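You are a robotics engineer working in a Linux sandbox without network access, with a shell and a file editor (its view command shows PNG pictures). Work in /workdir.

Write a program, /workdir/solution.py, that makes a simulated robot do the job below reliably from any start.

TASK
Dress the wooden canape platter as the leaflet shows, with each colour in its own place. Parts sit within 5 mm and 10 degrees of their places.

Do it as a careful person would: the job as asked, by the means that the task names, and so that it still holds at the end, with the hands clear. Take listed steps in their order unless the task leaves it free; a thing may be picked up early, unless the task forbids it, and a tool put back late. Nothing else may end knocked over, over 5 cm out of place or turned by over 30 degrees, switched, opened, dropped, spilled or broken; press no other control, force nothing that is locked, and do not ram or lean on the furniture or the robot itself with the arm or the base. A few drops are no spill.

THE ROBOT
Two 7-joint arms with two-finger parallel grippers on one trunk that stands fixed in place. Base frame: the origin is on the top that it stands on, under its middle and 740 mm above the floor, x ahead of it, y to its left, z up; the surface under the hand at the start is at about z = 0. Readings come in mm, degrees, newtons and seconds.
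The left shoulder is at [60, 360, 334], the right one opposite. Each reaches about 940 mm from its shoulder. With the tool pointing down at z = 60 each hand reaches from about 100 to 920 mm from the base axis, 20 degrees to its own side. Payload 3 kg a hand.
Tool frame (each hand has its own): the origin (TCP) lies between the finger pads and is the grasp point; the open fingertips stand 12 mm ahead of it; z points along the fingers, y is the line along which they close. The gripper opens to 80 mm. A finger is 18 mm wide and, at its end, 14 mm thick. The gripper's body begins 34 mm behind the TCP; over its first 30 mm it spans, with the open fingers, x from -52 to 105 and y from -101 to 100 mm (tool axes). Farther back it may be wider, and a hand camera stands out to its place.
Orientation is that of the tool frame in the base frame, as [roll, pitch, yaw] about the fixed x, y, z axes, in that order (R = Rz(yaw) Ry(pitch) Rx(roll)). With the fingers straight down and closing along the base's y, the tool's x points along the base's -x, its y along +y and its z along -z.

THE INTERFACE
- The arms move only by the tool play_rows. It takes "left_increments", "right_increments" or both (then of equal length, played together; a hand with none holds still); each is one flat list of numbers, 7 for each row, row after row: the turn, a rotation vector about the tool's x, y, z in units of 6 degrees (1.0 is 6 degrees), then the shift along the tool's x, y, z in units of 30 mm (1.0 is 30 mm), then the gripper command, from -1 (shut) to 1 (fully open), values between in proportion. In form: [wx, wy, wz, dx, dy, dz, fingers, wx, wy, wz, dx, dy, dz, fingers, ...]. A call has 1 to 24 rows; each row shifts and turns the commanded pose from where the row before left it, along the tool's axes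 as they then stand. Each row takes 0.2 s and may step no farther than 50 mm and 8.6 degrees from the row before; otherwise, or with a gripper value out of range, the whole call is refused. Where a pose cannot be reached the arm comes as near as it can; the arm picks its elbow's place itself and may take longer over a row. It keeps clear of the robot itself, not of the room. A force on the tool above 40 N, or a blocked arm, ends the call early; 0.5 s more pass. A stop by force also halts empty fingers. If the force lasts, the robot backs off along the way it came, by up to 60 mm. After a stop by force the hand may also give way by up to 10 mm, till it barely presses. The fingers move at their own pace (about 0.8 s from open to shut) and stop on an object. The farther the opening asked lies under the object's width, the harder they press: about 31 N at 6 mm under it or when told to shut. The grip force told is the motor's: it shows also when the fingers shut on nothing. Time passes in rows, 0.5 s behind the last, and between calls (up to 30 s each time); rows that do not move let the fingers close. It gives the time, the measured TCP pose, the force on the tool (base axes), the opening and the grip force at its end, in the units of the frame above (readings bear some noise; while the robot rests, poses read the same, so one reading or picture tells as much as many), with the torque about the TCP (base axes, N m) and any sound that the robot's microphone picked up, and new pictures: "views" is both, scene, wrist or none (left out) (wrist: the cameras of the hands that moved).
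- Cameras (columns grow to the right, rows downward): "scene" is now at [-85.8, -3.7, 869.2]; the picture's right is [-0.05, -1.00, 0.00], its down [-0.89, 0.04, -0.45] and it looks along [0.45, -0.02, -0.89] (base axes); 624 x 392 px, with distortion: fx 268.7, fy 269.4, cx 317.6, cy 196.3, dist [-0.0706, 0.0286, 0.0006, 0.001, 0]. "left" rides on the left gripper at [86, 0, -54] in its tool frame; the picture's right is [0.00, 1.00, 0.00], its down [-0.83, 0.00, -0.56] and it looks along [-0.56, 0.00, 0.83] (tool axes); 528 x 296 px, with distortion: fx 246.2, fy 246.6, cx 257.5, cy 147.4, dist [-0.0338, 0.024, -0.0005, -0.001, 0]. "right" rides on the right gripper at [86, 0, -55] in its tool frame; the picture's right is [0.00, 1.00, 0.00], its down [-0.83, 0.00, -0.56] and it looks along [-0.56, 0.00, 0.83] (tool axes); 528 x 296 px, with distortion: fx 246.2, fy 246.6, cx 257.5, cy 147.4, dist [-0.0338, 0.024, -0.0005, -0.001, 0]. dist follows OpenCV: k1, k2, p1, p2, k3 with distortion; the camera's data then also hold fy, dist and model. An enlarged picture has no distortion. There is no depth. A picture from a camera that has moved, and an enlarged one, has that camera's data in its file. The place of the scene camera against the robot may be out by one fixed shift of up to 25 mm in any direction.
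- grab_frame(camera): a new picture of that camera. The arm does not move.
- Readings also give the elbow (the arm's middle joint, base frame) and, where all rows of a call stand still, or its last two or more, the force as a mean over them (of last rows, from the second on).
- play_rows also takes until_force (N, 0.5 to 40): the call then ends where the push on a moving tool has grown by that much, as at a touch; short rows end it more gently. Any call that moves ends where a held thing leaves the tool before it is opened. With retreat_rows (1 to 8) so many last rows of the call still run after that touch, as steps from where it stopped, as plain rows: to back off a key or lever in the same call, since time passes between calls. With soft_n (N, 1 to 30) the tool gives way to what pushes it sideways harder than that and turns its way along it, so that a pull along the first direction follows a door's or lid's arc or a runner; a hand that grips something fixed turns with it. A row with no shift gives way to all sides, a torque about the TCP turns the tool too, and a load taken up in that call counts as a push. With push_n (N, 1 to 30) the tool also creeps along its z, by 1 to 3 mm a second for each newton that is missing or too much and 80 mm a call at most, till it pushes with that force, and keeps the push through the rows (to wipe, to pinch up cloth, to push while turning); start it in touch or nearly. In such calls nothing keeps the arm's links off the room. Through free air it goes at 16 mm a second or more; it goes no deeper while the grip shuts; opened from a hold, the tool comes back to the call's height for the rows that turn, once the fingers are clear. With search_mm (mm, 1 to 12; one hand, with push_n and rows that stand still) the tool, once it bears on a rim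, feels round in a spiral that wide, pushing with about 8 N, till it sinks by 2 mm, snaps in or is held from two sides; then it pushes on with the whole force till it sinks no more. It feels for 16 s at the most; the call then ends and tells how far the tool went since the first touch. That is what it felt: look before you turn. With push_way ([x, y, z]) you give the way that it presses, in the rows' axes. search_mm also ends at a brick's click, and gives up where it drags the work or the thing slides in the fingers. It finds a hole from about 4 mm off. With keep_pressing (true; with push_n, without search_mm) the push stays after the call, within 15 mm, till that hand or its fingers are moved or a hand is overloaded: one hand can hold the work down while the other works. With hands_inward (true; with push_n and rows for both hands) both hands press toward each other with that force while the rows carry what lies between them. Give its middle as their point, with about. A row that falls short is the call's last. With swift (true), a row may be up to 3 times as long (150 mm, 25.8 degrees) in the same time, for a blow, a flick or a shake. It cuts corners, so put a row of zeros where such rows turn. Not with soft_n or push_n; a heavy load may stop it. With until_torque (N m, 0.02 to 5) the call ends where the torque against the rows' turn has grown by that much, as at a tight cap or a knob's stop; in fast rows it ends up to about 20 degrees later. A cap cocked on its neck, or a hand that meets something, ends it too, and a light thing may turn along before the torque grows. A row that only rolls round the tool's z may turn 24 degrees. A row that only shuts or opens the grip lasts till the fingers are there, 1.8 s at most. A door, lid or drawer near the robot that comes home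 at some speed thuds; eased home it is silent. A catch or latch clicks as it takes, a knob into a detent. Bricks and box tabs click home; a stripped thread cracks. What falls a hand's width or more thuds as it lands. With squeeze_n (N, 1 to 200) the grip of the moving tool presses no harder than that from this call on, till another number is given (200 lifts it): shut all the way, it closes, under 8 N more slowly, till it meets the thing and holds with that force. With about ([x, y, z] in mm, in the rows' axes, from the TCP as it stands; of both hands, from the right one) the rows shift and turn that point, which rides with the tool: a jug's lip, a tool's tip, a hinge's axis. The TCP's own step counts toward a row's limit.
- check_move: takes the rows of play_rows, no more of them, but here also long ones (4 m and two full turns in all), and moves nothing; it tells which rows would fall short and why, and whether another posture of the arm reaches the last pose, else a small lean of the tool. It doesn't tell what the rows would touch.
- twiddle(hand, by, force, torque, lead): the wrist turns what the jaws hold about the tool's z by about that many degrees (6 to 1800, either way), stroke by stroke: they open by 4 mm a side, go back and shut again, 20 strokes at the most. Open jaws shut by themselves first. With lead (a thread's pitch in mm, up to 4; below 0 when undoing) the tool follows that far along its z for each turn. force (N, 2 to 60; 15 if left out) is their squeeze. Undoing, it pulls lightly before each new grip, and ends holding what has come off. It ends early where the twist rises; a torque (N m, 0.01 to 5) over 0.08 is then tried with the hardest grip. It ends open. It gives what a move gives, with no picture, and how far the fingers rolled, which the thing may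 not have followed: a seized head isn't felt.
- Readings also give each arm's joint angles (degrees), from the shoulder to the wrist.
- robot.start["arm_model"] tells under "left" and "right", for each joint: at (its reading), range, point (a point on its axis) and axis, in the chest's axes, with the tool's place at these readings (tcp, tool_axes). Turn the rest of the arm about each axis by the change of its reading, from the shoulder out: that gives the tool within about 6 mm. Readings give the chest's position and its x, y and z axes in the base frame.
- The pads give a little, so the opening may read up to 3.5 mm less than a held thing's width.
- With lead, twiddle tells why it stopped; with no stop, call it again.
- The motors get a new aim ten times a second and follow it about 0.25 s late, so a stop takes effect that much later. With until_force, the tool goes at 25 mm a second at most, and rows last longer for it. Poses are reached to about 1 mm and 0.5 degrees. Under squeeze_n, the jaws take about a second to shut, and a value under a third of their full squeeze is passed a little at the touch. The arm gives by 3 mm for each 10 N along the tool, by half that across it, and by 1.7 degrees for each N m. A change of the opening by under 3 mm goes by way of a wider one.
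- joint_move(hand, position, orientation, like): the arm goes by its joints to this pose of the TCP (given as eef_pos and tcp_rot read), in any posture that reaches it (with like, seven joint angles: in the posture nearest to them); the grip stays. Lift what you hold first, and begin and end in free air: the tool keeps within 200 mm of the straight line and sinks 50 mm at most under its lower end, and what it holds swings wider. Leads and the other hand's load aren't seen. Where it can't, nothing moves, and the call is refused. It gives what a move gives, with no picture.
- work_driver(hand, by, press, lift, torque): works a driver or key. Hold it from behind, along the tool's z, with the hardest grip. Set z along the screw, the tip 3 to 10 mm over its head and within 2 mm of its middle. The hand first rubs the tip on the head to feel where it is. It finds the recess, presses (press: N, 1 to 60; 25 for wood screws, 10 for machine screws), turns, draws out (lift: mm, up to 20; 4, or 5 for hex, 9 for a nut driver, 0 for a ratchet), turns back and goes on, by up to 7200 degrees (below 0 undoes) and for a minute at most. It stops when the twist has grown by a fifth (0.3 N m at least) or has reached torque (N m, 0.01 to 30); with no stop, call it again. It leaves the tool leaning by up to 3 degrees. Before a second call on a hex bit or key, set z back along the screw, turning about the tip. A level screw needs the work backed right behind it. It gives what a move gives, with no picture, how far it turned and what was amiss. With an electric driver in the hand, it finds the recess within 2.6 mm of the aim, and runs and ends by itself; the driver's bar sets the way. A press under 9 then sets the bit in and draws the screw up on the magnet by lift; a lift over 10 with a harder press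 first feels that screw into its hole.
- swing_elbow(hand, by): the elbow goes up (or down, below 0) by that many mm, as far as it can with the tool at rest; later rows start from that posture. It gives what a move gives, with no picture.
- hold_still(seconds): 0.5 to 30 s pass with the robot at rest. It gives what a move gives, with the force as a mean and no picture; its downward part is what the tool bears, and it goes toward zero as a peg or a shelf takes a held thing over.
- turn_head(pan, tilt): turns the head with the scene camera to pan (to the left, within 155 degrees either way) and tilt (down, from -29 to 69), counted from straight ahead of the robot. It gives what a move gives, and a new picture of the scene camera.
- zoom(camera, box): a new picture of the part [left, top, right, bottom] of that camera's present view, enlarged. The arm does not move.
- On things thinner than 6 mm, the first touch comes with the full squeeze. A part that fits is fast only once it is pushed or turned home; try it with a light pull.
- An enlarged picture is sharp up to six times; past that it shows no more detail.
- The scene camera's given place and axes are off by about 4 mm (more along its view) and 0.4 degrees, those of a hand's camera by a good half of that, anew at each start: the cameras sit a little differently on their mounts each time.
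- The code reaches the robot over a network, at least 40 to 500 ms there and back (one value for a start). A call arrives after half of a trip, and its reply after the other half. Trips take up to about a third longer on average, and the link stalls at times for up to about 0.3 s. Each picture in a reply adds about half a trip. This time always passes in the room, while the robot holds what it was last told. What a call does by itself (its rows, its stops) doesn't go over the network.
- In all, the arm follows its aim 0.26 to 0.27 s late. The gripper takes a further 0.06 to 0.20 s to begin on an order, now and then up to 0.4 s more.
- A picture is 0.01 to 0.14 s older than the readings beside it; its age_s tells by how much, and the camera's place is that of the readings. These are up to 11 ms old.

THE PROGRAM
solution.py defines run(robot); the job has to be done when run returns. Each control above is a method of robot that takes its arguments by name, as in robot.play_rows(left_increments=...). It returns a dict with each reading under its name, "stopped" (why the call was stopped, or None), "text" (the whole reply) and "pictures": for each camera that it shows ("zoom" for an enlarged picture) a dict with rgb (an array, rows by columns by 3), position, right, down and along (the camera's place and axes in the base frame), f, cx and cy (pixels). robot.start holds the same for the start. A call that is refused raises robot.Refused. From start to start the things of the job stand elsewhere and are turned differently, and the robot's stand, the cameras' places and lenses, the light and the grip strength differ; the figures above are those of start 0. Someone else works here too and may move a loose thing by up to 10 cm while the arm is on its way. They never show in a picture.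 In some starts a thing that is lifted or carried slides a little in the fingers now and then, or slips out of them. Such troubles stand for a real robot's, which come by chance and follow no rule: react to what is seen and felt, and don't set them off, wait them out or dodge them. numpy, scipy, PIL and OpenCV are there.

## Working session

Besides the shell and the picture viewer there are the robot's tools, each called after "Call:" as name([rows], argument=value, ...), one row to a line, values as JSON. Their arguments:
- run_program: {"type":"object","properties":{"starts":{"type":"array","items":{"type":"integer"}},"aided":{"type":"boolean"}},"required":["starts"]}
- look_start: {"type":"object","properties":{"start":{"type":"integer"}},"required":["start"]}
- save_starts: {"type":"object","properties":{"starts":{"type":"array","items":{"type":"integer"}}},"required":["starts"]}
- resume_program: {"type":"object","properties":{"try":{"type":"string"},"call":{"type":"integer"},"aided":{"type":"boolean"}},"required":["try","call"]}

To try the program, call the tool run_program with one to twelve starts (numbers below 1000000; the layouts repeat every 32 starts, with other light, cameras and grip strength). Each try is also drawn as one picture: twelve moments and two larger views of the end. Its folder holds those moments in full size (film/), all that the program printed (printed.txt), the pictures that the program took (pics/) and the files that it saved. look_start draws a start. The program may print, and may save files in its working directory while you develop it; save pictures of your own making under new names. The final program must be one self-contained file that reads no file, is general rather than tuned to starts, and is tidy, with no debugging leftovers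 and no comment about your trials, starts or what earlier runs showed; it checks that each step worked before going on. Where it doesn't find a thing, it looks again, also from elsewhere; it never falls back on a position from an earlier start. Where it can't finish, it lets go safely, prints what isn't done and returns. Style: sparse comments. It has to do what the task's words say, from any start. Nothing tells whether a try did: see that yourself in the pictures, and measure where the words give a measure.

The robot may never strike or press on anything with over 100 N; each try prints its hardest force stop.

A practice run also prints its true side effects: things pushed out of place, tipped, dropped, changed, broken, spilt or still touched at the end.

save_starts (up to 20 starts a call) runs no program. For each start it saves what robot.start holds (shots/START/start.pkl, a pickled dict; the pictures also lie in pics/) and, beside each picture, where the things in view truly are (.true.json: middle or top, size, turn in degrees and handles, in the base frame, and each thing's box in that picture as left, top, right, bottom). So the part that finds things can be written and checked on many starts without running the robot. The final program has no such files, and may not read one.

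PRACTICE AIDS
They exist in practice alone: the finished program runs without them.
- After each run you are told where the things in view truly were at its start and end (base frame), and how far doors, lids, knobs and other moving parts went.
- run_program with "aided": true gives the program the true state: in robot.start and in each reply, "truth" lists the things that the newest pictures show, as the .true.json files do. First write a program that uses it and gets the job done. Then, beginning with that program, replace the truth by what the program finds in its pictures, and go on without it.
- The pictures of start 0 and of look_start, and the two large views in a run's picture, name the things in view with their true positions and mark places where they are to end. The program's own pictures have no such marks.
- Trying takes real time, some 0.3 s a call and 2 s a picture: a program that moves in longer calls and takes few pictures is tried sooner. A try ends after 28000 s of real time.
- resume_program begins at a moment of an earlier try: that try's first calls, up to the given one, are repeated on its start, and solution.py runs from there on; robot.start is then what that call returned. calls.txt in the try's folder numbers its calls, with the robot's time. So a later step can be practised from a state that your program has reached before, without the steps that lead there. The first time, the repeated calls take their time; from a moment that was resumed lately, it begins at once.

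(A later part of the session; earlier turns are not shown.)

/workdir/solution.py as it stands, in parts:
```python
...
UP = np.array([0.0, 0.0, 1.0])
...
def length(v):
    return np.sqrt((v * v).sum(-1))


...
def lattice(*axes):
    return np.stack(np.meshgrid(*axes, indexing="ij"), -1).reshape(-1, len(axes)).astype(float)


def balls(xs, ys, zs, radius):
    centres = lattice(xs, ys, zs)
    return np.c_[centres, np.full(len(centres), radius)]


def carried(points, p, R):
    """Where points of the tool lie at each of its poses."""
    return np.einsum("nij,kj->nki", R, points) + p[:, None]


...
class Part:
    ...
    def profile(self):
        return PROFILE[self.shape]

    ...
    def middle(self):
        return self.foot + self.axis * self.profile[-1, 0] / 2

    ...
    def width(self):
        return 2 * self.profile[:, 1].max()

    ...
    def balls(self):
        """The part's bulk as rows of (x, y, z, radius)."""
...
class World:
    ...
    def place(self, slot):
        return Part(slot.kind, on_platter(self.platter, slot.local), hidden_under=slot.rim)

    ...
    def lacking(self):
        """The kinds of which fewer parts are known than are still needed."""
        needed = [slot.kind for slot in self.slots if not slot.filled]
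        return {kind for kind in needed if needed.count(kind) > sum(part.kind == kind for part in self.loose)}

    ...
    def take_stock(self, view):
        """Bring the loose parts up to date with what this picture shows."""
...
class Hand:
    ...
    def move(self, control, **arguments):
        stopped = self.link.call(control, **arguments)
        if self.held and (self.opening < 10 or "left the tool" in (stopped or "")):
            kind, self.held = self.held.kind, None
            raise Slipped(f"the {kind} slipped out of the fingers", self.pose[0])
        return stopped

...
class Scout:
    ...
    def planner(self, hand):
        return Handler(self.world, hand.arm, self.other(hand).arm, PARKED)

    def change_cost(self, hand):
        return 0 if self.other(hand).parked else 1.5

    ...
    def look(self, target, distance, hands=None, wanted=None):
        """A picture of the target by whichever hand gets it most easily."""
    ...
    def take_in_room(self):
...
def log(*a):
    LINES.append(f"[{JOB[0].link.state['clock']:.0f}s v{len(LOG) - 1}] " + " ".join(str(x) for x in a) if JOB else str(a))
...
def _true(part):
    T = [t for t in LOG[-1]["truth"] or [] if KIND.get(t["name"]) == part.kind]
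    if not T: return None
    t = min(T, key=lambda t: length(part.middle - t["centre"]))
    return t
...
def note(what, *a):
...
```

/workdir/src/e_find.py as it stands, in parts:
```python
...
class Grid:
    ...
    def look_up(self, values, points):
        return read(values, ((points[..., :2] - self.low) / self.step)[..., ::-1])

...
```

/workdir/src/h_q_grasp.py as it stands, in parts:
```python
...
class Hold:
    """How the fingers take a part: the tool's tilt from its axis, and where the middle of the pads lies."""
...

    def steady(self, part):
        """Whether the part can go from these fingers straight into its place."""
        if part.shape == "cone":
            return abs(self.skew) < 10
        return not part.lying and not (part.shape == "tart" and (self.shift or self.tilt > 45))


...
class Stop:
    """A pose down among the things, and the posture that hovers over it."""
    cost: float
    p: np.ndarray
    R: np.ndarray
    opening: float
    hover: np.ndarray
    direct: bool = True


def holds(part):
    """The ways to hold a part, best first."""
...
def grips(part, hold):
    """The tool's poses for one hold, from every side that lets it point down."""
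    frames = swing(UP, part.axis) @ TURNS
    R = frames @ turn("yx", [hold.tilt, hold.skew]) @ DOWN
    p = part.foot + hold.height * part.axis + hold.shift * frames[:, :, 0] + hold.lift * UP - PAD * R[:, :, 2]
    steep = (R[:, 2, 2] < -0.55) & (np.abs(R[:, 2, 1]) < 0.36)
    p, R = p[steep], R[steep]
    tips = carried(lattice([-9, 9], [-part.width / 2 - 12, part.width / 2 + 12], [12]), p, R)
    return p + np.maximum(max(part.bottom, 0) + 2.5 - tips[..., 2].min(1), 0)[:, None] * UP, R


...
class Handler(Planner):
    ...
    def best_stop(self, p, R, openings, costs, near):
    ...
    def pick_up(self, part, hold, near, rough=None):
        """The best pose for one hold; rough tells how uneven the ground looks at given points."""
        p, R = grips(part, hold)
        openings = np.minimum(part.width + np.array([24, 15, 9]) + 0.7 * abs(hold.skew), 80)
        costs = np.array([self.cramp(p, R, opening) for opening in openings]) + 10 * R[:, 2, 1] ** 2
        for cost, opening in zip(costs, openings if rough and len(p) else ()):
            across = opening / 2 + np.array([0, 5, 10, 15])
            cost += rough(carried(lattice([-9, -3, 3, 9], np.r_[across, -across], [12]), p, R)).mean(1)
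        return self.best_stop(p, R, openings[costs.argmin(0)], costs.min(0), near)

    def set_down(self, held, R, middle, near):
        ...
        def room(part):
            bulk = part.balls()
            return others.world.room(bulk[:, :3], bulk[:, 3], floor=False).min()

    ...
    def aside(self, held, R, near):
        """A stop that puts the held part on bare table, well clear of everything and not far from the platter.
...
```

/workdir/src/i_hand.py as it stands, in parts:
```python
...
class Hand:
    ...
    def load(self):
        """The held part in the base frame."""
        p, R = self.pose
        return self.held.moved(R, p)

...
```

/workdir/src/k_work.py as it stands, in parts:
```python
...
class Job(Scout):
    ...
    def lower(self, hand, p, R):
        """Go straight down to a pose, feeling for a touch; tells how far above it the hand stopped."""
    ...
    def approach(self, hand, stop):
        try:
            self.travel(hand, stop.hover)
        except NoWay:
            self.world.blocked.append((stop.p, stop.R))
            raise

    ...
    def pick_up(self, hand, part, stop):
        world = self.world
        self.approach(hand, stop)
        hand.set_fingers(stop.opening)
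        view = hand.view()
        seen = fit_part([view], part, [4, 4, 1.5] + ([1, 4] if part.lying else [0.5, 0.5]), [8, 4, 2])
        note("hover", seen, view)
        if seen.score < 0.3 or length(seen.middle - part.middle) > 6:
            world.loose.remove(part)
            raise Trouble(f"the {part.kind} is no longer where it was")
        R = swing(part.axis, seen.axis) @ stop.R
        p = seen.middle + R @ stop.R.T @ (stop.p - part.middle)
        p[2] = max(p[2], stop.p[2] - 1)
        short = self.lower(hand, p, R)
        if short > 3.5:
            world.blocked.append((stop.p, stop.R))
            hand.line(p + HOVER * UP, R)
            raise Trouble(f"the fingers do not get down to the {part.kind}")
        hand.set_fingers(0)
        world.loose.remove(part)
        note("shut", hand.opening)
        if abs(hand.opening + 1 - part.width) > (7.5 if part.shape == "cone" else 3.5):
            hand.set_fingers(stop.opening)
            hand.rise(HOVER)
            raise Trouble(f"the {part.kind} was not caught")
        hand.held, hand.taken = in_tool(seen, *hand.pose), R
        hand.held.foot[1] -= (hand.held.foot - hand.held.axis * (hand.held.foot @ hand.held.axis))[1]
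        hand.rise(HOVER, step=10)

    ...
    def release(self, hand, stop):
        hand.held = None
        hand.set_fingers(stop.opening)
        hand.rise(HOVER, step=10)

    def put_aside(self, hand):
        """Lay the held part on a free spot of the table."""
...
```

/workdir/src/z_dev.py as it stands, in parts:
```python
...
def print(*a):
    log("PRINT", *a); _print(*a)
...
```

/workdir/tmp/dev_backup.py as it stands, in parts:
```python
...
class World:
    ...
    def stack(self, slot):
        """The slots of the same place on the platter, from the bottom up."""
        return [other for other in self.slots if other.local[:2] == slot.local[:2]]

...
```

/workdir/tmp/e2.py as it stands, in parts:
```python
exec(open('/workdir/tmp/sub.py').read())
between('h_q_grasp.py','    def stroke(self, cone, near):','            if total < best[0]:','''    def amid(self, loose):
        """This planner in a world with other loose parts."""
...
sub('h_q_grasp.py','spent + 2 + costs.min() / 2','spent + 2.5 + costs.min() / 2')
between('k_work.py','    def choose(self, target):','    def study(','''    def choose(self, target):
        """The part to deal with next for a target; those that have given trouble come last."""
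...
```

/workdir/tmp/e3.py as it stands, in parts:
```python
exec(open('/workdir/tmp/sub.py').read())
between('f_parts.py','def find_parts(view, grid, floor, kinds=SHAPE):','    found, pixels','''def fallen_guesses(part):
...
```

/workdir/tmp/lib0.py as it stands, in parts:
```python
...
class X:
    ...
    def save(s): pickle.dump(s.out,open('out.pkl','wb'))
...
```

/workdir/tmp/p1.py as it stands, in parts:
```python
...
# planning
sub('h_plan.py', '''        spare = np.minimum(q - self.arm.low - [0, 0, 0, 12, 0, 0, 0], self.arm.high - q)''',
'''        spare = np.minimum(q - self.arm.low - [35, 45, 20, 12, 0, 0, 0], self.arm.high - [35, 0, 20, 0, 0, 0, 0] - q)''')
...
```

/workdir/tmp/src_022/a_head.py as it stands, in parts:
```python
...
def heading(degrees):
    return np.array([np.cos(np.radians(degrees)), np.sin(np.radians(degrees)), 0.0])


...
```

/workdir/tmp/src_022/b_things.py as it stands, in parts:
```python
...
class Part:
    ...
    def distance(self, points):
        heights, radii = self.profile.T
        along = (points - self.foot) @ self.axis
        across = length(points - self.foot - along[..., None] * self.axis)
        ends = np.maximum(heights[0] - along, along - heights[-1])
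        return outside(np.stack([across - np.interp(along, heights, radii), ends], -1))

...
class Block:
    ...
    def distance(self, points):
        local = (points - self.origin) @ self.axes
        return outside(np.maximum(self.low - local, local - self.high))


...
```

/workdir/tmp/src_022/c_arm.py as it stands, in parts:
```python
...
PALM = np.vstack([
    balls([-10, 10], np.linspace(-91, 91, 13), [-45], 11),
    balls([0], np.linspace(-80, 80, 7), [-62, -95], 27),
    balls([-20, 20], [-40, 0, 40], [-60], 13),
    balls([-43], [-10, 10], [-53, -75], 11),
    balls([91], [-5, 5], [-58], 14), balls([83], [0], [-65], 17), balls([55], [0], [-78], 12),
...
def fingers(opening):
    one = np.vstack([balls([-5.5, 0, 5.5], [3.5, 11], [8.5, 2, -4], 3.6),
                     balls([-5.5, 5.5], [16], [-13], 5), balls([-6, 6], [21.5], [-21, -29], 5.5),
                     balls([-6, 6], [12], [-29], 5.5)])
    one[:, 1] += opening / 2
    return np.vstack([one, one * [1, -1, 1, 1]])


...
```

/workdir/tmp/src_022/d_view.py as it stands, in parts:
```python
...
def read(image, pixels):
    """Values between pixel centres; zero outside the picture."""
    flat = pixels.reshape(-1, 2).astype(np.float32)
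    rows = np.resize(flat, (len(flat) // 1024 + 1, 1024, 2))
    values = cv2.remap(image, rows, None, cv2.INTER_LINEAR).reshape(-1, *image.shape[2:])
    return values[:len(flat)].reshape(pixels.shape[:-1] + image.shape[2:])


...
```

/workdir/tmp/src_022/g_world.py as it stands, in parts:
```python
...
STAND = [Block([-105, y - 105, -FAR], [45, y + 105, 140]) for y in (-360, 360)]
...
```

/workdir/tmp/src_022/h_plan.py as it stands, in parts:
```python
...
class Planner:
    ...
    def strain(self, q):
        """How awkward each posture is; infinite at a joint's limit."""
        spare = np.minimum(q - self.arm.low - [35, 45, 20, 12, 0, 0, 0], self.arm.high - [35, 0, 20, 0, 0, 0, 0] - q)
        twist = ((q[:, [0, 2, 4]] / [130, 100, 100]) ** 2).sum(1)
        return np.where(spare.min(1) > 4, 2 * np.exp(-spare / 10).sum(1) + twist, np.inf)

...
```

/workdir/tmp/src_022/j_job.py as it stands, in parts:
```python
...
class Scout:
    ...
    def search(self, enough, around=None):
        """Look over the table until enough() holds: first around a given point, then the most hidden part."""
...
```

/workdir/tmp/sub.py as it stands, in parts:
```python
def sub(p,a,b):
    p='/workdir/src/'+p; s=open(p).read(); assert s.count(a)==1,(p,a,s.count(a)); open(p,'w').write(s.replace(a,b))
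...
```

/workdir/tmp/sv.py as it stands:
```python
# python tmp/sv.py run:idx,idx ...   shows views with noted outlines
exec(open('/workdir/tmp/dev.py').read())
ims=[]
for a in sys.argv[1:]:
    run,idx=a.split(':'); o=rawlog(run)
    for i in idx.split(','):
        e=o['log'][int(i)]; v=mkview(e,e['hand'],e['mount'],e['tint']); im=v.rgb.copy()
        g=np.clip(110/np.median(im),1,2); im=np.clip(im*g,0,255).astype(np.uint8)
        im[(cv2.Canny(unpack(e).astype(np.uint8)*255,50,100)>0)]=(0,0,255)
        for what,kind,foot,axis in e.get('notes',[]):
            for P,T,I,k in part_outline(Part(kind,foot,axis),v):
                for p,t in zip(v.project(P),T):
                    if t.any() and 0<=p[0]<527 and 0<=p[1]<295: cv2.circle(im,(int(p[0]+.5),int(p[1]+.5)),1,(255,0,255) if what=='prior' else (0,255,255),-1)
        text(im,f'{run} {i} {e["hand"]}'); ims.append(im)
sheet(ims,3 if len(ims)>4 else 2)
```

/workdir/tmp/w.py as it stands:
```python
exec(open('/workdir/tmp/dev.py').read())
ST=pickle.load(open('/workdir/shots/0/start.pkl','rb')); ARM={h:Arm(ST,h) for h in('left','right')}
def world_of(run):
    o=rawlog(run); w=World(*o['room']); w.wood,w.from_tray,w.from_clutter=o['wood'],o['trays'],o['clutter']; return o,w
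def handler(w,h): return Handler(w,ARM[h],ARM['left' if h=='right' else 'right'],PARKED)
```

```bash
cd /workdir; cat > tmp/t8.py <<'E'
exec(open('/workdir/tmp/w.py').read())
import re
P=pickle.load(open('/workdir/runs/024_start7/probe.pkl','rb')); rs=[230,190]+list(range(160,94,-3))
H=np.vstack([PALM+[0,0,0,1.5],fingers(40)])
for e in P:
    m=re.search(r'\(row (\d+): ([^;]*); short by ([\d.]+)',e['text']); out=heading(e['bearing']); R=e['R']
    def mine(r):
        p=np.array([60,-360,e['z']])+r*out; c=H[:,:3]@R.T+p; corner=p+R@[-52,0,-34]
        return min(min(b.distance(c)-H[:,3]) for b in STAND), np.hypot(corner[0]-60,corner[1]+360)
    lim=next((r for r in range(200,60,-1) if mine(r)[0]<0.5 or mine(r)[1]<102),None)
    print(e['hand'][0],e['bearing'],e['tilt'],e['z'],'robot',m and (rs[int(m[1])-1],m[2][-22:],m[3]),'mine',lim, 'other' if 'another' in e['text'] else '',e['q'].round().astype(int))
E
python tmp/t8.py; grep -B4 "blocked" runs/024_start7/log.txt | cut -c1-200 | head -12
```

```text
l 0 -14 16 robot (136, " meet the robot's body", '6.0') mine 144  [  42   69   51   54  -34   77 -100]
l 0 -14 80 robot (136, " meet the robot's body", '6.0') mine 144  [  42   69   51   54  -34   77 -100]
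l 0 -26 16 robot (124, " meet the robot's body", '5.0') mine 133  [  48   73   45   39  -18   86 -109]
l 0 -26 80 robot (124, " meet the robot's body", '5.0') mine 133  [  48   73   45   39  -18   86 -109]
l 0 -31 16 robot (118, " meet the robot's body", '5.0') mine 129  [  56   78   31   23   -2   94 -113]
l 0 -31 80 robot (118, " meet the robot's body", '5.0') mine 129  [  56   78   31   23   -2   94 -113]
l 0 42 16 robot (230, 'the arm is stretched', '77.0') mine 143  [ 56  85  31  12   6 104  66]
l 0 42 80 robot (230, 'the arm is stretched', '36.0') mine 119  [ 56  85  31  12   6 104  66]
l 0 53 16 robot (230, 'the arm is stretched', '119.0') mine 123  [45 78 42 36  4 97 66]
l 0 53 80 robot (230, 'the arm is stretched', '66.0') mine 110  [45 78 42 36  4 97 66]
l 30 0 16 robot (151, " meet the robot's body", '5.0') mine 154  [ 41  31  31 108 -22  46 -67]
l 30 0 80 robot (151, " meet the robot's body", '5.0') mine 154  [ 41  31  31 108 -22  46 -67]
l 30 -14 16 robot (139, " meet the robot's body", '5.0') mine 144  [ 20  40  50 110 -23  44 -71]
l 30 -14 80 robot (139, " meet the robot's body", '5.0') mine 144  [ 20  40  50 110 -23  44 -71]
l 30 -26 16 robot (127, " meet the robot's body", '4.0') mine 133  [ 13  46  56 111 -16  42 -79]
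l 30 -26 80 robot (127, " meet the robot's body", '4.0') mine 133  [ 13  46  56 111 -16  42 -79]
l 30 -31 16 robot (121, " meet the robot's body", '5.0') mine 129  [ 14  44  53 111  -4  40 -88]
l 30 -31 80 robot (121, " meet the robot's body", '5.0') mine 129  [ 14  44  53 111  -4  40 -88]
l 30 42 16 robot (139, " meet the robot's body", '4.0') mine 143  [ 27  36  37 109  30  46  67]
l 30 42 80 robot (106, 'uld meet the other arm', '6.0') mine 119  [ 27  36  37 109  30  46  67]
l 30 53 16 robot (118, " meet the robot's body", '5.0') mine 123  [ 17  44  46 108  32  48  62]
l 30 53 80 robot (109, " meet the robot's body", '4.0') mine 110  [ 17  44  46 108  32  48  62]
l 30 60 16 robot (106, " meet the robot's body", '3.0') mine 110  [ 12  49  50 107  32  50  60]
l 30 60 80 robot (106, " meet the robot's body", '6.0') mine 110  [ 12  49  50 107  32  50  60]
r 0 0 16 robot (151, " meet the robot's body", '3.0') mine 154  [ 19   1 -19 148 164 -31   0]
r 0 0 80 robot (160, " meet the robot's body", '6.0') mine 154  [ 19   1 -19 148 164 -31   0]
r 0 -14 16 robot (136, " meet the robot's body", '5.0') mine 144  [  46   16  -51  141 -164  -33  -18]
r 0 -14 80 robot (136, " meet the robot's body", '5.0') mine 144  [  46   16  -51  141 -164  -33  -18]
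r 0 -26 16 robot (157, '(1 is at the shoulder)', '5.0') mine 133  [-34  23  40 132 164 -33  16]
r 0 -26 80 robot (160, " meet the robot's body", '28.0') mine 133  [-34  23  40 132 164 -33  16]
r 0 42 16 robot (136, " meet the robot's body", '4.0') mine 143  [ 50  -4 -51 152  -3  72   2]
r 0 42 80 robot (106, " meet the robot's body", '5.0') mine 119  [ 50  -4 -51 152  -3  72   2]
r 0 53 16 robot (115, " meet the robot's body", '5.0') mine 123  [ 25   6 -24 145   2  82  -2]
r 0 53 80 robot (106, " meet the robot's body", '5.0') mine 110  [ 25   6 -24 145   2  82  -2]
r 0 60 16 robot (103, " meet the robot's body", '5.0') mine 110  [ 17  11 -17 141   2  88  -3]
r 0 60 80 robot (106, " meet the robot's body", '5.0') mine 110  [ 17  11 -17 141   2  88  -3]
r 30 0 16 robot (151, " meet the robot's body", '6.0') mine 154  [  17    1   13  148 -164  -31    0]
r 30 0 80 robot (160, " meet the robot's body", '6.0') mine 154  [  17    1   13  148 -164  -31    0]
r 30 -26 16 robot (230, '(1 is at the shoulder)', '109.0') mine 133  [  65   23  -40  132 -164  -33  -16]
r 30 -26 80 robot (230, '(1 is at the shoulder)', '108.0') mine 133  [  65   23  -40  132 -164  -33  -16]
r 30 42 16 robot (139, " meet the robot's body", '3.0') mine 143  [  9  -3  21 152   1  72  -1]
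r 30 42 80 robot (109, " meet the robot's body", '3.0') mine 119  [  9  -3  21 152   1  72  -1]
r 30 53 16 robot (118, " meet the robot's body", '5.0') mine 123  [ 13   6  16 145  -1  82   1]
r 30 53 80 robot (109, " meet the robot's body", '4.0') mine 110  [ 13   6  16 145  -1  82   1]
r 30 60 16 robot (106, " meet the robot's body", '4.0') mine 110  [ 10  12  19 141  -3  88   3]
r 30 60 80 robot (109, " meet the robot's body", '4.0') mine 110  [ 10  12  19 141  -3  88   3]
r -30 0 16 robot (145, " meet the robot's body", '5.0') mine 154  [ -45    1   15  148 -164  -31    0]
r -30 0 80 robot (160, " meet the robot's body", '9.0') mine 154  [ -45    1   15  148 -164  -31    0]
r -30 42 16 robot (130, " meet the robot's body", '6.0') mine 143  [-30  -2   0 152   0  72   0]
r -30 42 80 robot (103, " meet the robot's body", '5.0') mine 119  [-30  -2   0 152   0  72   0]
r -30 53 16 robot (112, " meet the robot's body", '4.0') mine 123  [-29   6  -1 145   0  82   0]
r -30 53 80 robot (103, " meet the robot's body", '5.0') mine 110  [-29   6  -1 145   0  82   0]
r -30 60 16 robot (100, " meet the robot's body", '3.0') mine 110  [-30  11   0 141   0  88   0]
r -30 60 80 robot (103, " meet the robot's body", '5.0') mine 110  [-30  11   0 141   0  88   0]
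[472s v1] no posture right 0 -31
[493s v1] no posture right 30 -14
[497s v1] no posture right 30 -31
[521s v1] posture right [  -9.    8.  -24.  145. -163.  -32.  -10.] [-24.  -6.  26.   3.  -0.   1.   7.]
[521s v1] stopped joint_move stopped (right hand): the arm was blocked; the commanded pose is now the measured one
[521s v1] no way right -30 -14 stopped (right hand): the arm was blocked; the commanded pose is now the measured one
[522s v1] posture right [   5.   23.  -40.  132. -164.  -33.  -16.] [-37. -21.  42.  16.   1.   2.  14.]
[522s v1] stopped joint_move stopped (right hand): the arm was blocked; the commanded pose is now the measured one
[522s v1] no way right -30 -26 stopped (right hand): the arm was blocked; the commanded pose is now the measured one
```

```bash
cd /workdir; cat > tmp/t7.py <<'E'
exec(open('/workdir/tmp/w.py').read())
o,w=world_of('023_start71')
part=Part('tomato',np.array([178.,-365,0.3])); w.loose=[part]
pl=handler(w,'right'); H=np.vstack([PALM+[0,0,0,1.5],fingers(32)])
for hold in holds(part):
    if hold.tilt==53 and hold.shift>0:
        p,R=grips(part,hold)
        for a,b in zip(p,R):
            if b[0,2]<-0.6:
                c=H[:,:3]@b.T+a; r=w.room(c,H[:,3],np.arange(len(H))>=len(PALM)); k=r.argmin(); print(hold.shift,b[:,2],a,round(r[k],1),H[k],c[k],'tray',w.grid.look_up(w.from_tray,c[k]),'clut',w.grid.look_up(w.from_clutter,c[k]))
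im=np.stack([w.wood*120,(w.from_tray<0)*255,(w.from_clutter<0)*255],-1).astype(np.uint8)[::-1,::-1]
Image.fromarray(cv2.resize(im,None,fx=3,fy=3,interpolation=0)).save('/workdir/tmp/g.png')
E
python tmp/t7.py
```

```text
4 [-0.8  0.  -0.6] [ 184.4  -365.     17.75] -8.6 [-43.  -10.  -53.   12.5] [ 252.6  -375.     15.31] tray -2.0 clut 118.674736
4 [-0.79 -0.14 -0.6 ] [ 184.3  -363.89   17.75] -8.6 [-43.  -10.  -53.   12.5] [ 253.2  -361.89   15.31] tray -2.0 clut 119.25
4 [-0.75 -0.27 -0.6 ] [ 184.01 -362.81   17.75] -8.9 [-43.   10.  -53.   12.5] [ 244.68 -330.09   15.31] tray 1.375 clut 111.074646
4 [-0.69 -0.4  -0.6 ] [ 183.54 -361.8    17.75] -8.8 [-43.  -10.  -53.   12.5] [ 247.61 -336.36   15.31] tray -1.625 clut 113.68769
4 [-0.61 -0.51 -0.6 ] [ 182.9  -360.89   17.75] -7.0 [-43.  -10.  -53.   12.5] [ 241.58 -324.71   15.31] tray 4.375 clut 108.691795
4 [-0.61  0.51 -0.6 ] [ 182.9  -369.11   17.75] -2.1 [  5.5 -27.    8.5   3.6] [ 157.81 -383.3    17.03] tray 85.60206 clut 26.14907
4 [-0.69  0.4  -0.6 ] [ 183.54 -368.2    17.75] -3.2 [-43.   10.  -53.   12.5] [ 247.61 -393.64   15.31] tray 8.648785 clut 115.645874
4 [-0.75  0.27 -0.6 ] [ 184.01 -367.19   17.75] -8.9 [-43.   10.  -53.   12.5] [ 251.52 -381.12   15.31] tray -1.5 clut 117.861336
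4 [-0.79  0.14 -0.6 ] [ 184.3  -366.11   17.75] -8.6 [-43.   10.  -53.   12.5] [ 253.2  -368.11   15.31] tray -2.0 clut 119.25
7 [-0.8  0.  -0.6] [ 187.4  -365.     17.39] -8.9 [-43.  -10.  -53.   12.5] [ 255.6  -375.     14.95] tray -2.0 clut 121.67352
7 [-0.79 -0.14 -0.6 ] [ 187.25 -363.37   17.39] -8.9 [-43.  -10.  -53.   12.5] [ 256.16 -361.37   14.95] tray -2.0 clut 122.125
7 [-0.75 -0.27 -0.6 ] [ 186.83 -361.79   17.39] -9.2 [-43.   10.  -53.   12.5] [ 247.5  -329.06   14.95] tray -1.5 clut 114.03553
7 [-0.69 -0.4  -0.6 ] [ 186.14 -360.3    17.39] -8.9 [-43.  -10.  -53.   12.5] [ 250.2  -334.86   14.95] tray -2.0 clut 116.37468
7 [-0.61 -0.51 -0.6 ] [ 185.2  -358.96   17.39] -8.9 [-43.  -10.  -53.   12.5] [ 243.87 -322.78   14.95] tray 2.125 clut 111.21193
7 [-0.61  0.51 -0.6 ] [ 185.2  -371.04   17.39] 0.6 [  5.5 -27.    8.5   3.6] [ 160.11 -385.23   16.67] tray 83.64977 clut 29.060034
7 [-0.69  0.4  -0.6 ] [ 186.14 -369.7    17.39] -2.9 [-43.   10.  -53.   12.5] [ 250.2  -395.14   14.95] tray 9.135641 clut 118.501526
7 [-0.75  0.27 -0.6 ] [ 186.83 -368.21   17.39] -8.9 [-43.   10.  -53.   12.5] [ 254.34 -382.14   14.95] tray -2.0 clut 120.80937
7 [-0.79  0.14 -0.6 ] [ 187.25 -366.63   17.39] -8.9 [-43.   10.  -53.   12.5] [ 256.16 -368.63   14.95] tray -2.0 clut 122.125
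```

View /workdir/tmp/g.png

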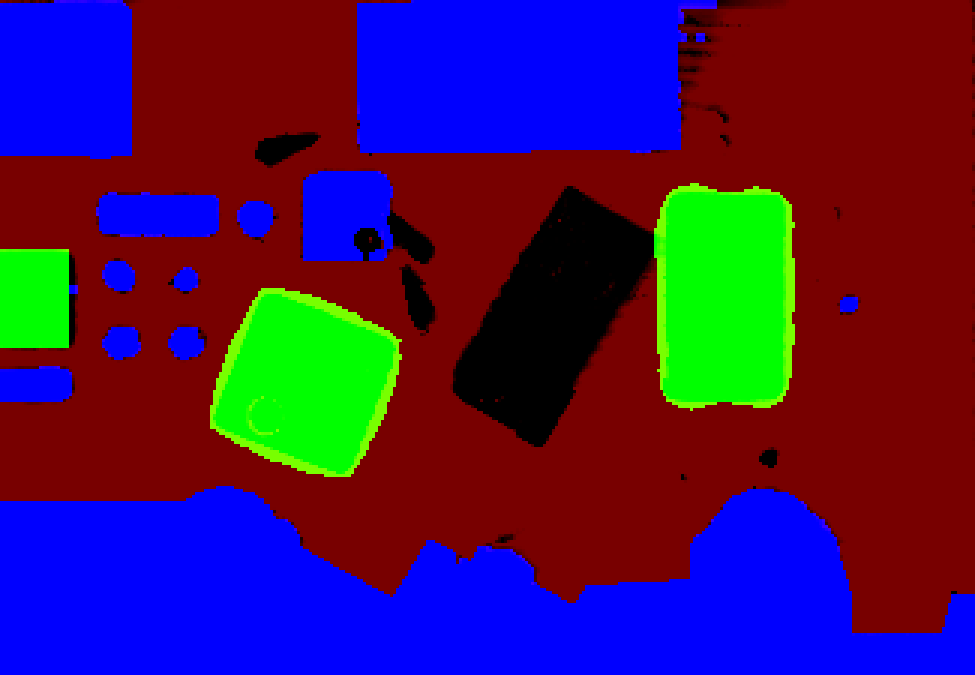

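```bash
cd /workdir; for s in 80 82 79; do echo == $s; python tmp/an.py 023_start$s 0 999 | cut -c1-150 | awk '!/PRINT/ || n++<3' | head -44; done
```

```text
== 80
v3 platter [388.9 -100.9 -89.7] [0.8 0.9] 3.209820682082709
v59 plan avocado left [437.5 218.8 13.6] ((37.2), True_, ([-19, -39, -90]), 46)
v59 stroke left 1.0546909001933982 [455.2 227.8 37.8] [0 0 -100] [35.7 18 0]
v59 lowered [-0.2 -0.2 5.9] True
v60 stroke left 0.2725500704698602 [490.6 238.6 36.7] [0 0 -100] [-10 21.8 0]
v60 lowered [1.5 -0.3 4.5] True
v63 aside [241.1 -159.9 16.9]
v64 plan salmon left [657.4 120.6 11.8] None
v64 PRINT no hand can take up the salmon
v77 plan salmon left [657.4 120.6 11.8] None
v77 PRINT no hand can take up the salmon
v78 plan salmon left [657.4 120.6 11.8] None
v78 PRINT no hand can take up the salmon
v79 plan salmon left [657.4 120.6 11.8] None
v80 plan salmon left [657.4 120.6 11.8] None
v81 plan salmon left [657.4 120.6 11.8] None
v82 plan salmon left [657.4 120.6 11.8] None
v83 plan salmon left [657.4 120.6 11.8] None
v84 plan salmon left [657.4 120.6 11.8] None
v85 plan salmon left [657.4 120.6 11.8] None
v86 plan salmon left [657.4 120.6 11.8] None
v87 plan salmon left [657.4 120.6 11.8] None
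v88 plan salmon left [657.4 120.6 11.8] None
v88 real 3572 cpu 729 MB 139
== 82
v8 plan tart right [546.1 148.3 7.9] ((48.9), True_, ([0, 0, -100]), 64)
v9 hover tart right [547.9 148.3 7.9] tilt 0.0 s 0.17 
v9 PRINT the tart is no longer where it was
v31 plan cucumber left [255.9 -131.5 10.8] ((31.5), True_, ([-0, 0, -100]), 53)
v46 held mozzarella left [383.4 110 111.1] tilt 12.3 s 0.19 err [-1.6 0 0.1] T 0 | sh [0.3 -0.2 0.7] prior err [-1.1 0.1 0.7] open 21.7 s0 0.07
v61 plan avocado left [534 105.2 11.5] None
v61 stroke left 0.7136703065376568 [541.1 85.9 37.5] [0 0 -100] [-24 -1.4 0]
v61 lowered [-0.3 0.6 9.2] True
v62 stroke left 0.2034166992031557 [527.2 84.5 36.6] [0 0 -100] [-1.8 -40 0]
v62 lowered [0.9 0.1 5] True
v63 stroke left 0.17451782490215004 [525.9 45.1 36.4] [0 0 -100] [-1.6 -40 0]
v63 lowered [1.6 0 5.9] True
v64 stroke left 0.17939493862423844 [525 6.3 36.2] [0 0 -100] [-1.3 -40 0]
v64 lowered [0.2 -0.9 5.4] True
v65 stroke left 0.19143239028791245 [530.8 -32.9 36.1] [0 0 -100] [-24 0.6 0]
v65 lowered [0 -2 5.3] True
v68 aside [237.6 36.8 20.8]
v69 plan salmon left [548.1 138.7 12] ((73.8), False, ([11, -4, -99]), 80)
v69 stroke left 17.480472548840012 [555.8 159.3 35.7] [29.9 -32.1 -89.9] [-29.2 -27.3 0]
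v70 hover salmon left [518.9 111.4 12] tilt 80.0 yaw 43.0 s 0.00 
v71 plan salmon left [521.5 160 12] ((54.6), True_, ([7, -2, -100]), 62)
v72 lowered [0.4 -1.4 24] True
v72 PRINT the fingers do not get down to the salmon
v73 plan salmon left [520.7 160.5 11.9] ((62.8), False, ([4, 3, -100]), 62)
v74 lowered [-0.2 0.4 23] True
v74 PRINT the fingers do not get down to the salmon
v75 plan salmon left [521.3 159.8 11.6] ((63.4), False, ([8, 40, -91]), 46)
v76 lowered [-0.4 -1 5.2] True
v85 plan salmon left [684.8 309.4 10.7] ((17.6), False, ([21, -2, -98]), 46)
v86 aside [250 66 20.7]
v87 plan salmon left [240.6 66.9 11.1] ((49.3), True_, ([2, 5, -100]), 55)
v89 held salmon left [409.2 -116.9 131.9] tilt 0.2 yaw -131.1 s 0.39 err [0.2 0.1 -0.1] T 0 yaw 142.0 | sh [-0.5 -0.4 -0.5] prior err [0.7 0.5 0.3] op
v91 plan salmon left [520.8 160.5 12] ((63.9), False, ([27, 14, -95]), 55)
v92 lowered [1.9 0.1 22.7] True
v93 plan salmon left [521 160.7 12.1] ((66.5), False, ([12, -7, -99]), 73)
v94 lowered [-1.1 0.3 27.3] True
v95 plan salmon left [520.9 160.6 12.3] ((68.3), False, ([28, 10, -95]), 73)
v96 STOP play_rows (left hand): the force on the tool passed its limit at 40 N (the readings a
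v96 lowered [0.5 -0.1 20] True
v97 plan salmon left [520.9 160.7 12.1] ((71.0), False, ([12, -2, -99]), 80)
v98 STOP play_rows (left hand): the force on the tool passed its limit at 40 N (the readings a
v98 lowered [-1.3 1.3 23.7] True
v99 plan salmon left [520.6 160.4 12.1] ((71.2), False, ([-29, -1, -96]), 80)
v100 lowered [0.5 0 29.1] True
== 79
v58 plan salmon right [512.6 157 11.1] ((50.4), True_, ([-4, -4, -100]), 55)
v59 lowered [-0 0.3 24.5] True
v59 PRINT the fingers do not get down to the salmon
v60 plan salmon right [513.2 157.4 11.6] ((51.7), True_, ([22, -8, -97]), 62)
v61 lowered [1.1 -0.4 28.2] True
v61 PRINT the fingers do not get down to the salmon
v63 lowered [-0 -1.3 8.3] True
v63 PRINT the fingers do not get down to the salmon
v73 lowered [0.9 -0 9.1] True
v74 plan salmon left [514 157.7 11.1] ((53.5), True_, ([4, 15, -99]), 62)
v74 stroke left 4.321210322899879 [492.3 156.7 35.8] [9.4 22.3 -97] [16.6 -7 -0]
v74 lowered [0.1 0.3 4.6] True
v75 stroke left 1.3497461651679465 [514.7 163.9 37.5] [0 0 -100] [-10.3 -21.7 0]
v75 lowered [0.7 0.7 5.1] True
v76 stroke left 0.2943084928279409 [508.9 149.1 37.3] [0 0 -100] [-5.6 -23.3 0]
v76 lowered [0.3 -1.2 5.3] True
v79 STOP play_rows (left hand): the held thing left the tool; the commanded pose is now the me
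v80 placed salmon left [433.3 108.1 67] tilt 0.0 yaw 0.0 s 0.00 | off [0 0 0]
v80 placed salmon left [433.6 -107.9 67] tilt 0.0 yaw 0.0 s 0.00 | off [0 0 0]
v82 lowered [0.3 0.4 5] True
v88 plan salmon left [528.4 129.3 11.1] ((22.8), False, ([-28, 19, -94]), 46)
v89 aside [225.2 -4.9 20.4]
v94 real 3609 cpu 671 MB 143
```

```bash
cd /workdir; python tmp/sv.py 023_start80:64 023_start82:8,69,70,71 023_start79:58,59 023_start78:66,87
```

```text
(no output)
```

View /workdir/tmp/g.png

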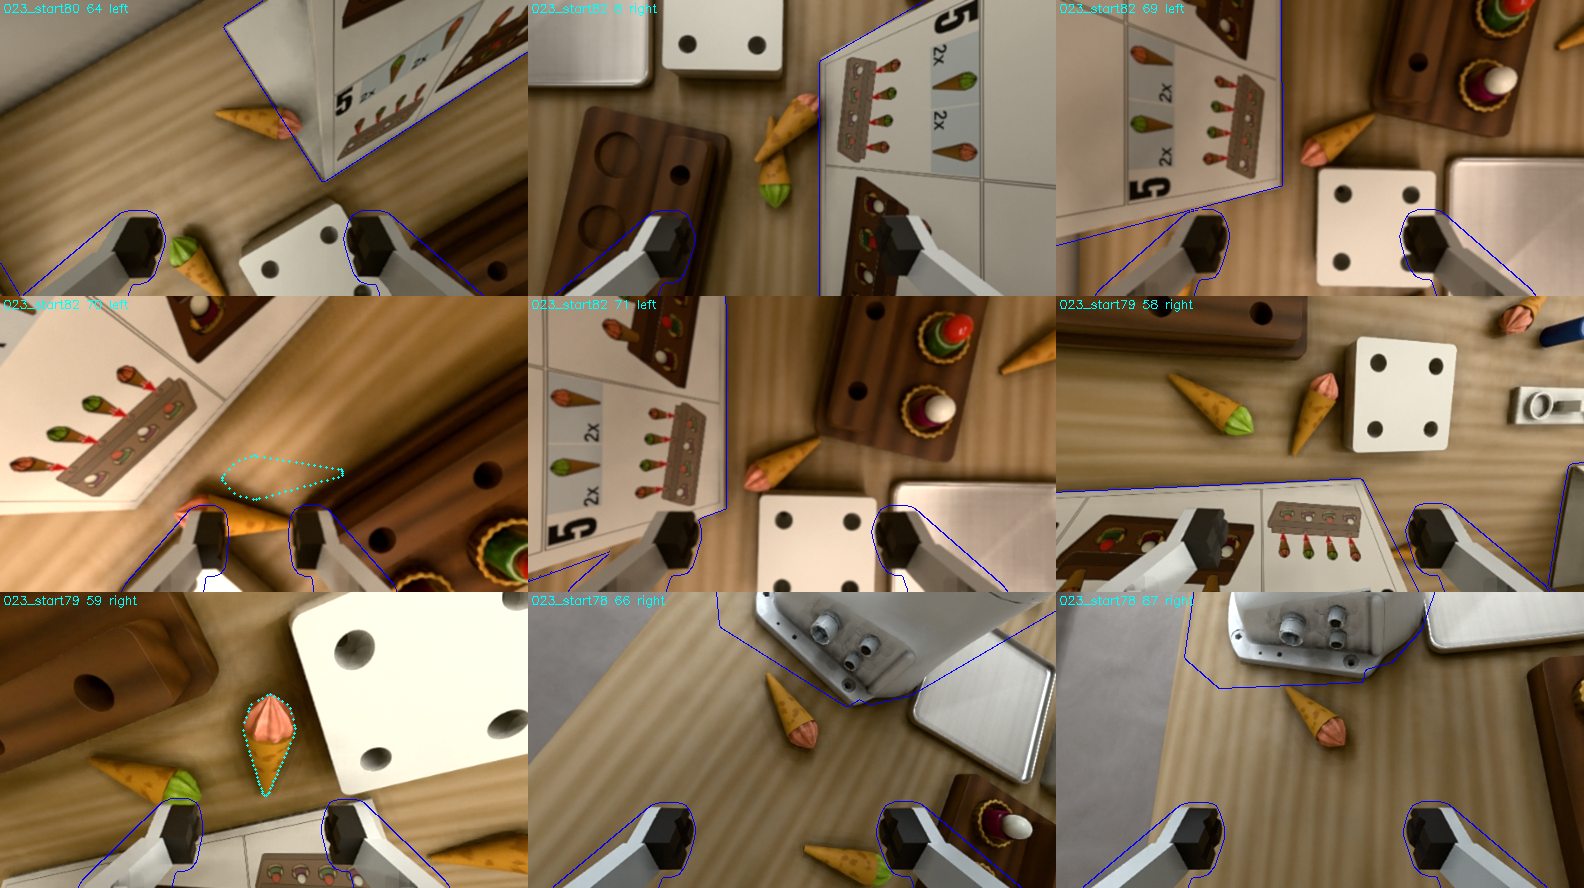

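```bash
cd /workdir; python - <<'E'
exec(open('tmp/sub.py').read())
sub('h_q_grasp.py','''    def steady(self, part):
        """Whether the part can go from these fingers straight into its place."""
        if part.shape == "cone":
            return abs(self.skew) < 10
''','''    def width(self, part):
        """How wide the part is where the pads meet it."""
        if part.shape == "cone" and self.height < 56:
            return 2 * np.interp(self.height + 9, *part.profile.T)
        return part.width

    def steady(self, part):
        """Whether the part can go from these fingers straight into its place."""
        if part.shape == "cone":
            return abs(self.skew) < 10 and self.height > 45
''')
sub('h_q_grasp.py','''    direct: bool = True
''','''    direct: bool = True
    width: float = 0
''')
sub('h_q_grasp.py','''    tips = carried(lattice([-9, 9], [-part.width / 2 - 12, part.width / 2 + 12], [12]), p, R)''','''    tips = carried(lattice([-9, 9], np.array([-1, 1]) * (hold.width(part) / 2 + 12), [12]), p, R)''')
sub('h_q_grasp.py','''        openings = np.minimum(part.width + np.array([24, 15, 9]) + 0.7 * abs(hold.skew), 80)
''','''        cosine, sine, _ = heading(abs(hold.skew))
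        openings = np.minimum((hold.width(part) + 18 * sine) / cosine + np.array([24, 15, 9]), 80)
''')
sub('h_q_grasp.py','''        return self.best_stop(p, R, openings[costs.argmin(0)], costs.min(0), near)
''','''        stop = self.best_stop(p, R, openings[costs.argmin(0)], costs.min(0), near)
        return stop and replace(stop, width=hold.width(part))
''')
sub('k_work.py','abs(hand.opening + 1 - part.width)','abs(hand.opening + 1 - stop.width)')
sub('h_plan.py','[35, 45, 20, 12, 0, 0, 0], self.arm.high - [35, 0, 20, 0, 0, 0, 0]','[35, 45, 20, 12, 0, 25, 0], self.arm.high - [35, 0, 20, 0, 0, 0, 0]')
E
cat > tmp/x_tip.py <<'E'

def _tips(self):
    global SQUEEZE
    self.take_in_room(); world = self.world; self.leave = lambda: 0
    self.search(lambda: not world.lacking())
    def room(c):
        w = copy(world); w.loose = [p for p in world.loose if p is not c]; b = c.balls()
        return w.room(b[:, :3], b[:, 3], floor=False).min() - 0.5 * max(0, 230 - c.middle[0]) - 0.5 * max(0, c.middle[0] - 480)
    part = max((p for p in world.loose if p.shape == "cone" and p.lying), key=room)
    for h, sq, tilt, skew in ((36, 10, 80, 0), (25, 10, 80, 0), (14, 10, 80, 0), (14, 25, 80, 0), (25, 25, 80, 0), (25, 10, 50, 0), (25, 10, -80, 25), (20, 10, 80, 45), (72, 10, 80, 0), (72, 10, 35, 0), (20, 10, -50, 0), (20, 10, 110, 0)):
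      try:
        view = self.look(part.middle, 250); world.take_stock(view)
        part = min((p for p in world.loose if p.kind == part.kind), key=lambda p: length(p.middle - part.middle)); note("hover", part, view)
        opts = [(self.planner(k).pick_up(part, Hold(0, tilt, h, 0, skew), k.joints), k) for k in self.hands]
        opts = [o for o in opts if o[0]]
        if not opts: log("none", h, tilt, skew); continue
        stop, hand = min(opts, key=lambda o: o[0].cost + self.change_cost(o[1]))
        SQUEEZE = sq
        self.pick_up(hand, part, stop); out = []
        def tell():
            hand.view(); t = _true(hand.load); out.append(t and (t["tilt"], t["yaw"], (hand.load.middle - t["centre"]).round().tolist(), hand.opening))
        tell(); hand.move("hold_still", seconds=4); tell()
        stop = self.planner(hand).aside(hand.held, hand.taken, hand.joints); self.approach(hand, stop); tell()
        log("TRIAL", h, sq, tilt, skew, "width", round(stop.width), out)
        self.lower(hand, stop.p - 2 * UP, stop.R); part = hand.load; world.loose.append(part); self.release(hand, stop)
      except Trouble as e:
        log("TROUBLE", h, sq, tilt, skew, e)
        for hand in self.hands:
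            if hand.held: part = hand.load; self.put_aside(hand)
Job.dress = _tips
E
./build.sh dev; cat tmp/x_tip.py >> solution.py
```

```text
1870 solution.py
```

Call:
run_program(starts=[2,11,12], aided=true)

```text
start 2: the program ran to its end; ended at 457 s after 226 calls; force stops 0; side effects: none; picture: runs/025_start2/film.png
truly, at the start (base frame, mm): canape platter middle [390.0, -100.0, 24.0], turned -90.0 degrees; tart shell middle [326.0, 145.0, 12.0], turned -34.0 degrees; beetroot cup middle [580.0, -372.0, 11.0], turned 58.0 degrees; mozzarella pearl middle [175.0, -177.0, 11.0], turned 156.0 degrees; salmon cone middle [505.0, 47.0, 11.0], turned 90.0 degrees; tart shell middle [166.0, -70.0, 8.0], turned 113.0 degrees; cucumber cup middle [492.0, -508.0, 11.0], turned -53.0 degrees; cherry tomato middle [509.0, -103.0, 11.0], turned -2.0 degrees; avocado cone middle [365.0, 318.0, 11.0], turned -23.0 degrees; tart shell middle [614.0, 182.0, 8.0], turned 171.0 degrees; beetroot cup middle [258.0, -106.0, 11.0], turned -17.0 degrees; mozzarella pearl middle [300.0, -495.0, 11.0], turned 33.0 degrees; avocado cone middle [505.0, -45.0, 11.0], turned 95.0 degrees; tart shell middle [511.0, 267.0, 8.0], turned 93.0 degrees; cucumber cup middle [529.0, -183.0, 11.0], turned -131.0 degrees; cherry tomato middle [545.0, -234.0, 11.0], turned -95.0 degrees
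truly, at the end (base frame, mm): canape platter middle [390.0, -100.0, 24.0], turned -90.0 degrees; tart shell middle [326.0, 145.0, 12.0], turned -34.0 degrees; mozzarella pearl middle [175.0, -177.0, 11.0], turned 156.0 degrees; salmon cone middle [505.0, 47.0, 11.0], turned 90.0 degrees; tart shell middle [166.0, -70.0, 8.0], turned 113.0 degrees; avocado cone middle [365.0, 318.0, 11.0], turned -23.0 degrees; tart shell middle [614.0, 182.0, 8.0], turned 171.0 degrees; beetroot cup middle [258.0, -106.0, 11.0], turned -17.0 degrees; mozzarella pearl middle [300.0, -495.0, 11.0], turned 33.0 degrees; avocado cone middle [505.0, -45.0, 11.0], turned 95.0 degrees; tart shell middle [511.0, 267.0, 8.0], turned 93.0 degrees; salmon cone middle [234.0, -29.0, 11.0], turned -28.0 degrees; pastry tray middle [317.0, 173.0, 6.0], turned -90.0 degrees; cone stand middle [495.0, 150.0, 15.0], turned -90.0 degrees; star knob middle [330.0, 360.0, 12.0], turned 90.0 degrees; pusher block middle [415.0, 360.0, 20.0], turned 90.0 degrees
Not done: the platter lacks tart, tart, tart, tart, beetroot, cucumber, beetroot, cucumber, mozzarella, tomato, mozzarella, tomato, salmon, avocado, avocado, salmon.

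start 11: the program ran to its end; ended at 418 s after 231 calls; force stops 0; side effects: none; picture: runs/025_start11/film.png
truly, at the start (base frame, mm): canape platter middle [381.0, 10.0, 24.0], turned -87.0 degrees; tart shell middle [255.0, 326.0, 12.0], turned 113.0 degrees; beetroot cup middle [510.0, -113.0, 11.0], turned -95.0 degrees; mozzarella pearl middle [180.0, -254.0, 11.0], turned -35.0 degrees; salmon cone middle [471.0, 359.0, 11.0], turned -91.0 degrees; tart shell middle [351.0, 336.0, 12.0], turned -12.0 degrees; cucumber cup middle [216.0, 11.0, 11.0], turned 169.0 degrees; cherry tomato middle [190.0, -131.0, 11.0], turned 96.0 degrees; avocado cone middle [493.0, -14.0, 11.0], turned 129.0 degrees; tart shell middle [637.0, 274.0, 8.0], turned 139.0 degrees; beetroot cup middle [159.0, -55.0, 11.0], turned 96.0 degrees; mozzarella pearl middle [273.0, 21.0, 11.0], turned 103.0 degrees; avocado cone middle [359.0, 409.0, 11.0], turned 57.0 degrees; tart shell middle [235.0, 110.0, 8.0], turned 133.0 degrees; cucumber cup middle [359.0, -313.0, 15.0], turned 173.0 degrees; cherry tomato middle [509.0, -64.0, 11.0], turned -55.0 degrees
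truly, at the end (base frame, mm): canape platter middle [381.0, 10.0, 24.0], turned -87.0 degrees; tart shell middle [255.0, 326.0, 12.0], turned 113.0 degrees; beetroot cup middle [510.0, -113.0, 11.0], turned -95.0 degrees; mozzarella pearl middle [180.0, -254.0, 11.0], turned -35.0 degrees; salmon cone middle [643.0, 368.0, 11.0], turned -24.0 degrees; tart shell middle [351.0, 336.0, 12.0], turned -12.0 degrees; cucumber cup middle [216.0, 11.0, 11.0], turned 169.0 degrees; cherry tomato middle [190.0, -131.0, 11.0], turned 96.0 degrees; avocado cone middle [493.0, -14.0, 11.0], turned 129.0 degrees; tart shell middle [637.0, 274.0, 8.0], turned 139.0 degrees; beetroot cup middle [159.0, -55.0, 11.0], turned 96.0 degrees; mozzarella pearl middle [273.0, 21.0, 11.0], turned 103.0 degrees; avocado cone middle [359.0, 409.0, 11.0], turned 57.0 degrees; tart shell middle [235.0, 110.0, 8.0], turned 133.0 degrees; cucumber cup middle [359.0, -313.0, 15.0], turned 173.0 degrees; cherry tomato middle [509.0, -64.0, 11.0], turned -55.0 degrees
Not done: the platter lacks tart, tart, tart, tart, beetroot, cucumber, beetroot, cucumber, mozzarella, tomato, mozzarella, tomato, salmon, avocado, avocado, salmon.

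start 12: the program ran to its end; ended at 281 s after 124 calls; force stops 0; side effects: none; picture: runs/025_start12/film.png
truly, at the start (base frame, mm): canape platter middle [379.0, -102.0, 24.0], turned -89.0 degrees; tart shell middle [260.0, 236.0, 12.0], turned 53.0 degrees; beetroot cup middle [261.0, -58.0, 11.0], turned -95.0 degrees; mozzarella pearl middle [253.0, -3.0, 11.0], turned 123.0 degrees; salmon cone middle [629.0, 189.0, 11.0], turned -83.0 degrees; tart shell middle [176.0, -15.0, 8.0], turned -112.0 degrees; cucumber cup middle [197.0, -138.0, 11.0], turned -157.0 degrees; cherry tomato middle [530.0, -242.0, 11.0], turned 1.0 degrees; avocado cone middle [516.0, 254.0, 11.0], turned -44.0 degrees; tart shell middle [150.0, 159.0, 8.0], turned 123.0 degrees; beetroot cup middle [230.0, -384.0, 11.0], turned -87.0 degrees; mozzarella pearl middle [599.0, -354.0, 11.0], turned -62.0 degrees; avocado cone middle [503.0, -122.0, 11.0], turned 10.0 degrees; tart shell middle [372.0, 155.0, 12.0], turned -37.0 degrees; cucumber cup middle [317.0, -402.0, 15.0], turned -85.0 degrees; cherry tomato middle [630.0, -440.0, 11.0], turned -62.0 degrees
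truly, at the end (base frame, mm): canape platter middle [379.0, -102.0, 24.0], turned -89.0 degrees; tart shell middle [260.0, 236.0, 12.0], turned 53.0 degrees; beetroot cup middle [261.0, -58.0, 11.0], turned -95.0 degrees; mozzarella pearl middle [253.0, -3.0, 11.0], turned 123.0 degrees; salmon cone middle [629.0, 189.0, 11.0], turned -83.0 degrees; tart shell middle [176.0, -15.0, 8.0], turned -112.0 degrees; cucumber cup middle [197.0, -138.0, 11.0], turned -157.0 degrees; cherry tomato middle [530.0, -242.0, 11.0], turned 1.0 degrees; avocado cone middle [516.0, 254.0, 11.0], turned -44.0 degrees; tart shell middle [150.0, 159.0, 8.0], turned 123.0 degrees; beetroot cup middle [230.0, -384.0, 11.0], turned -87.0 degrees; mozzarella pearl middle [599.0, -354.0, 11.0], turned -62.0 degrees; avocado cone middle [382.0, -550.0, 11.0], turned 51.0 degrees; tart shell middle [372.0, 155.0, 12.0], turned -37.0 degrees; cucumber cup middle [317.0, -402.0, 15.0], turned -85.0 degrees; cherry tomato middle [630.0, -440.0, 11.0], turned -62.0 degrees
Not done: the platter lacks tart, tart, tart, tart, beetroot, cucumber, beetroot, cucumber, mozzarella, tomato, mozzarella, tomato, salmon, avocado, avocado, salmon.
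```

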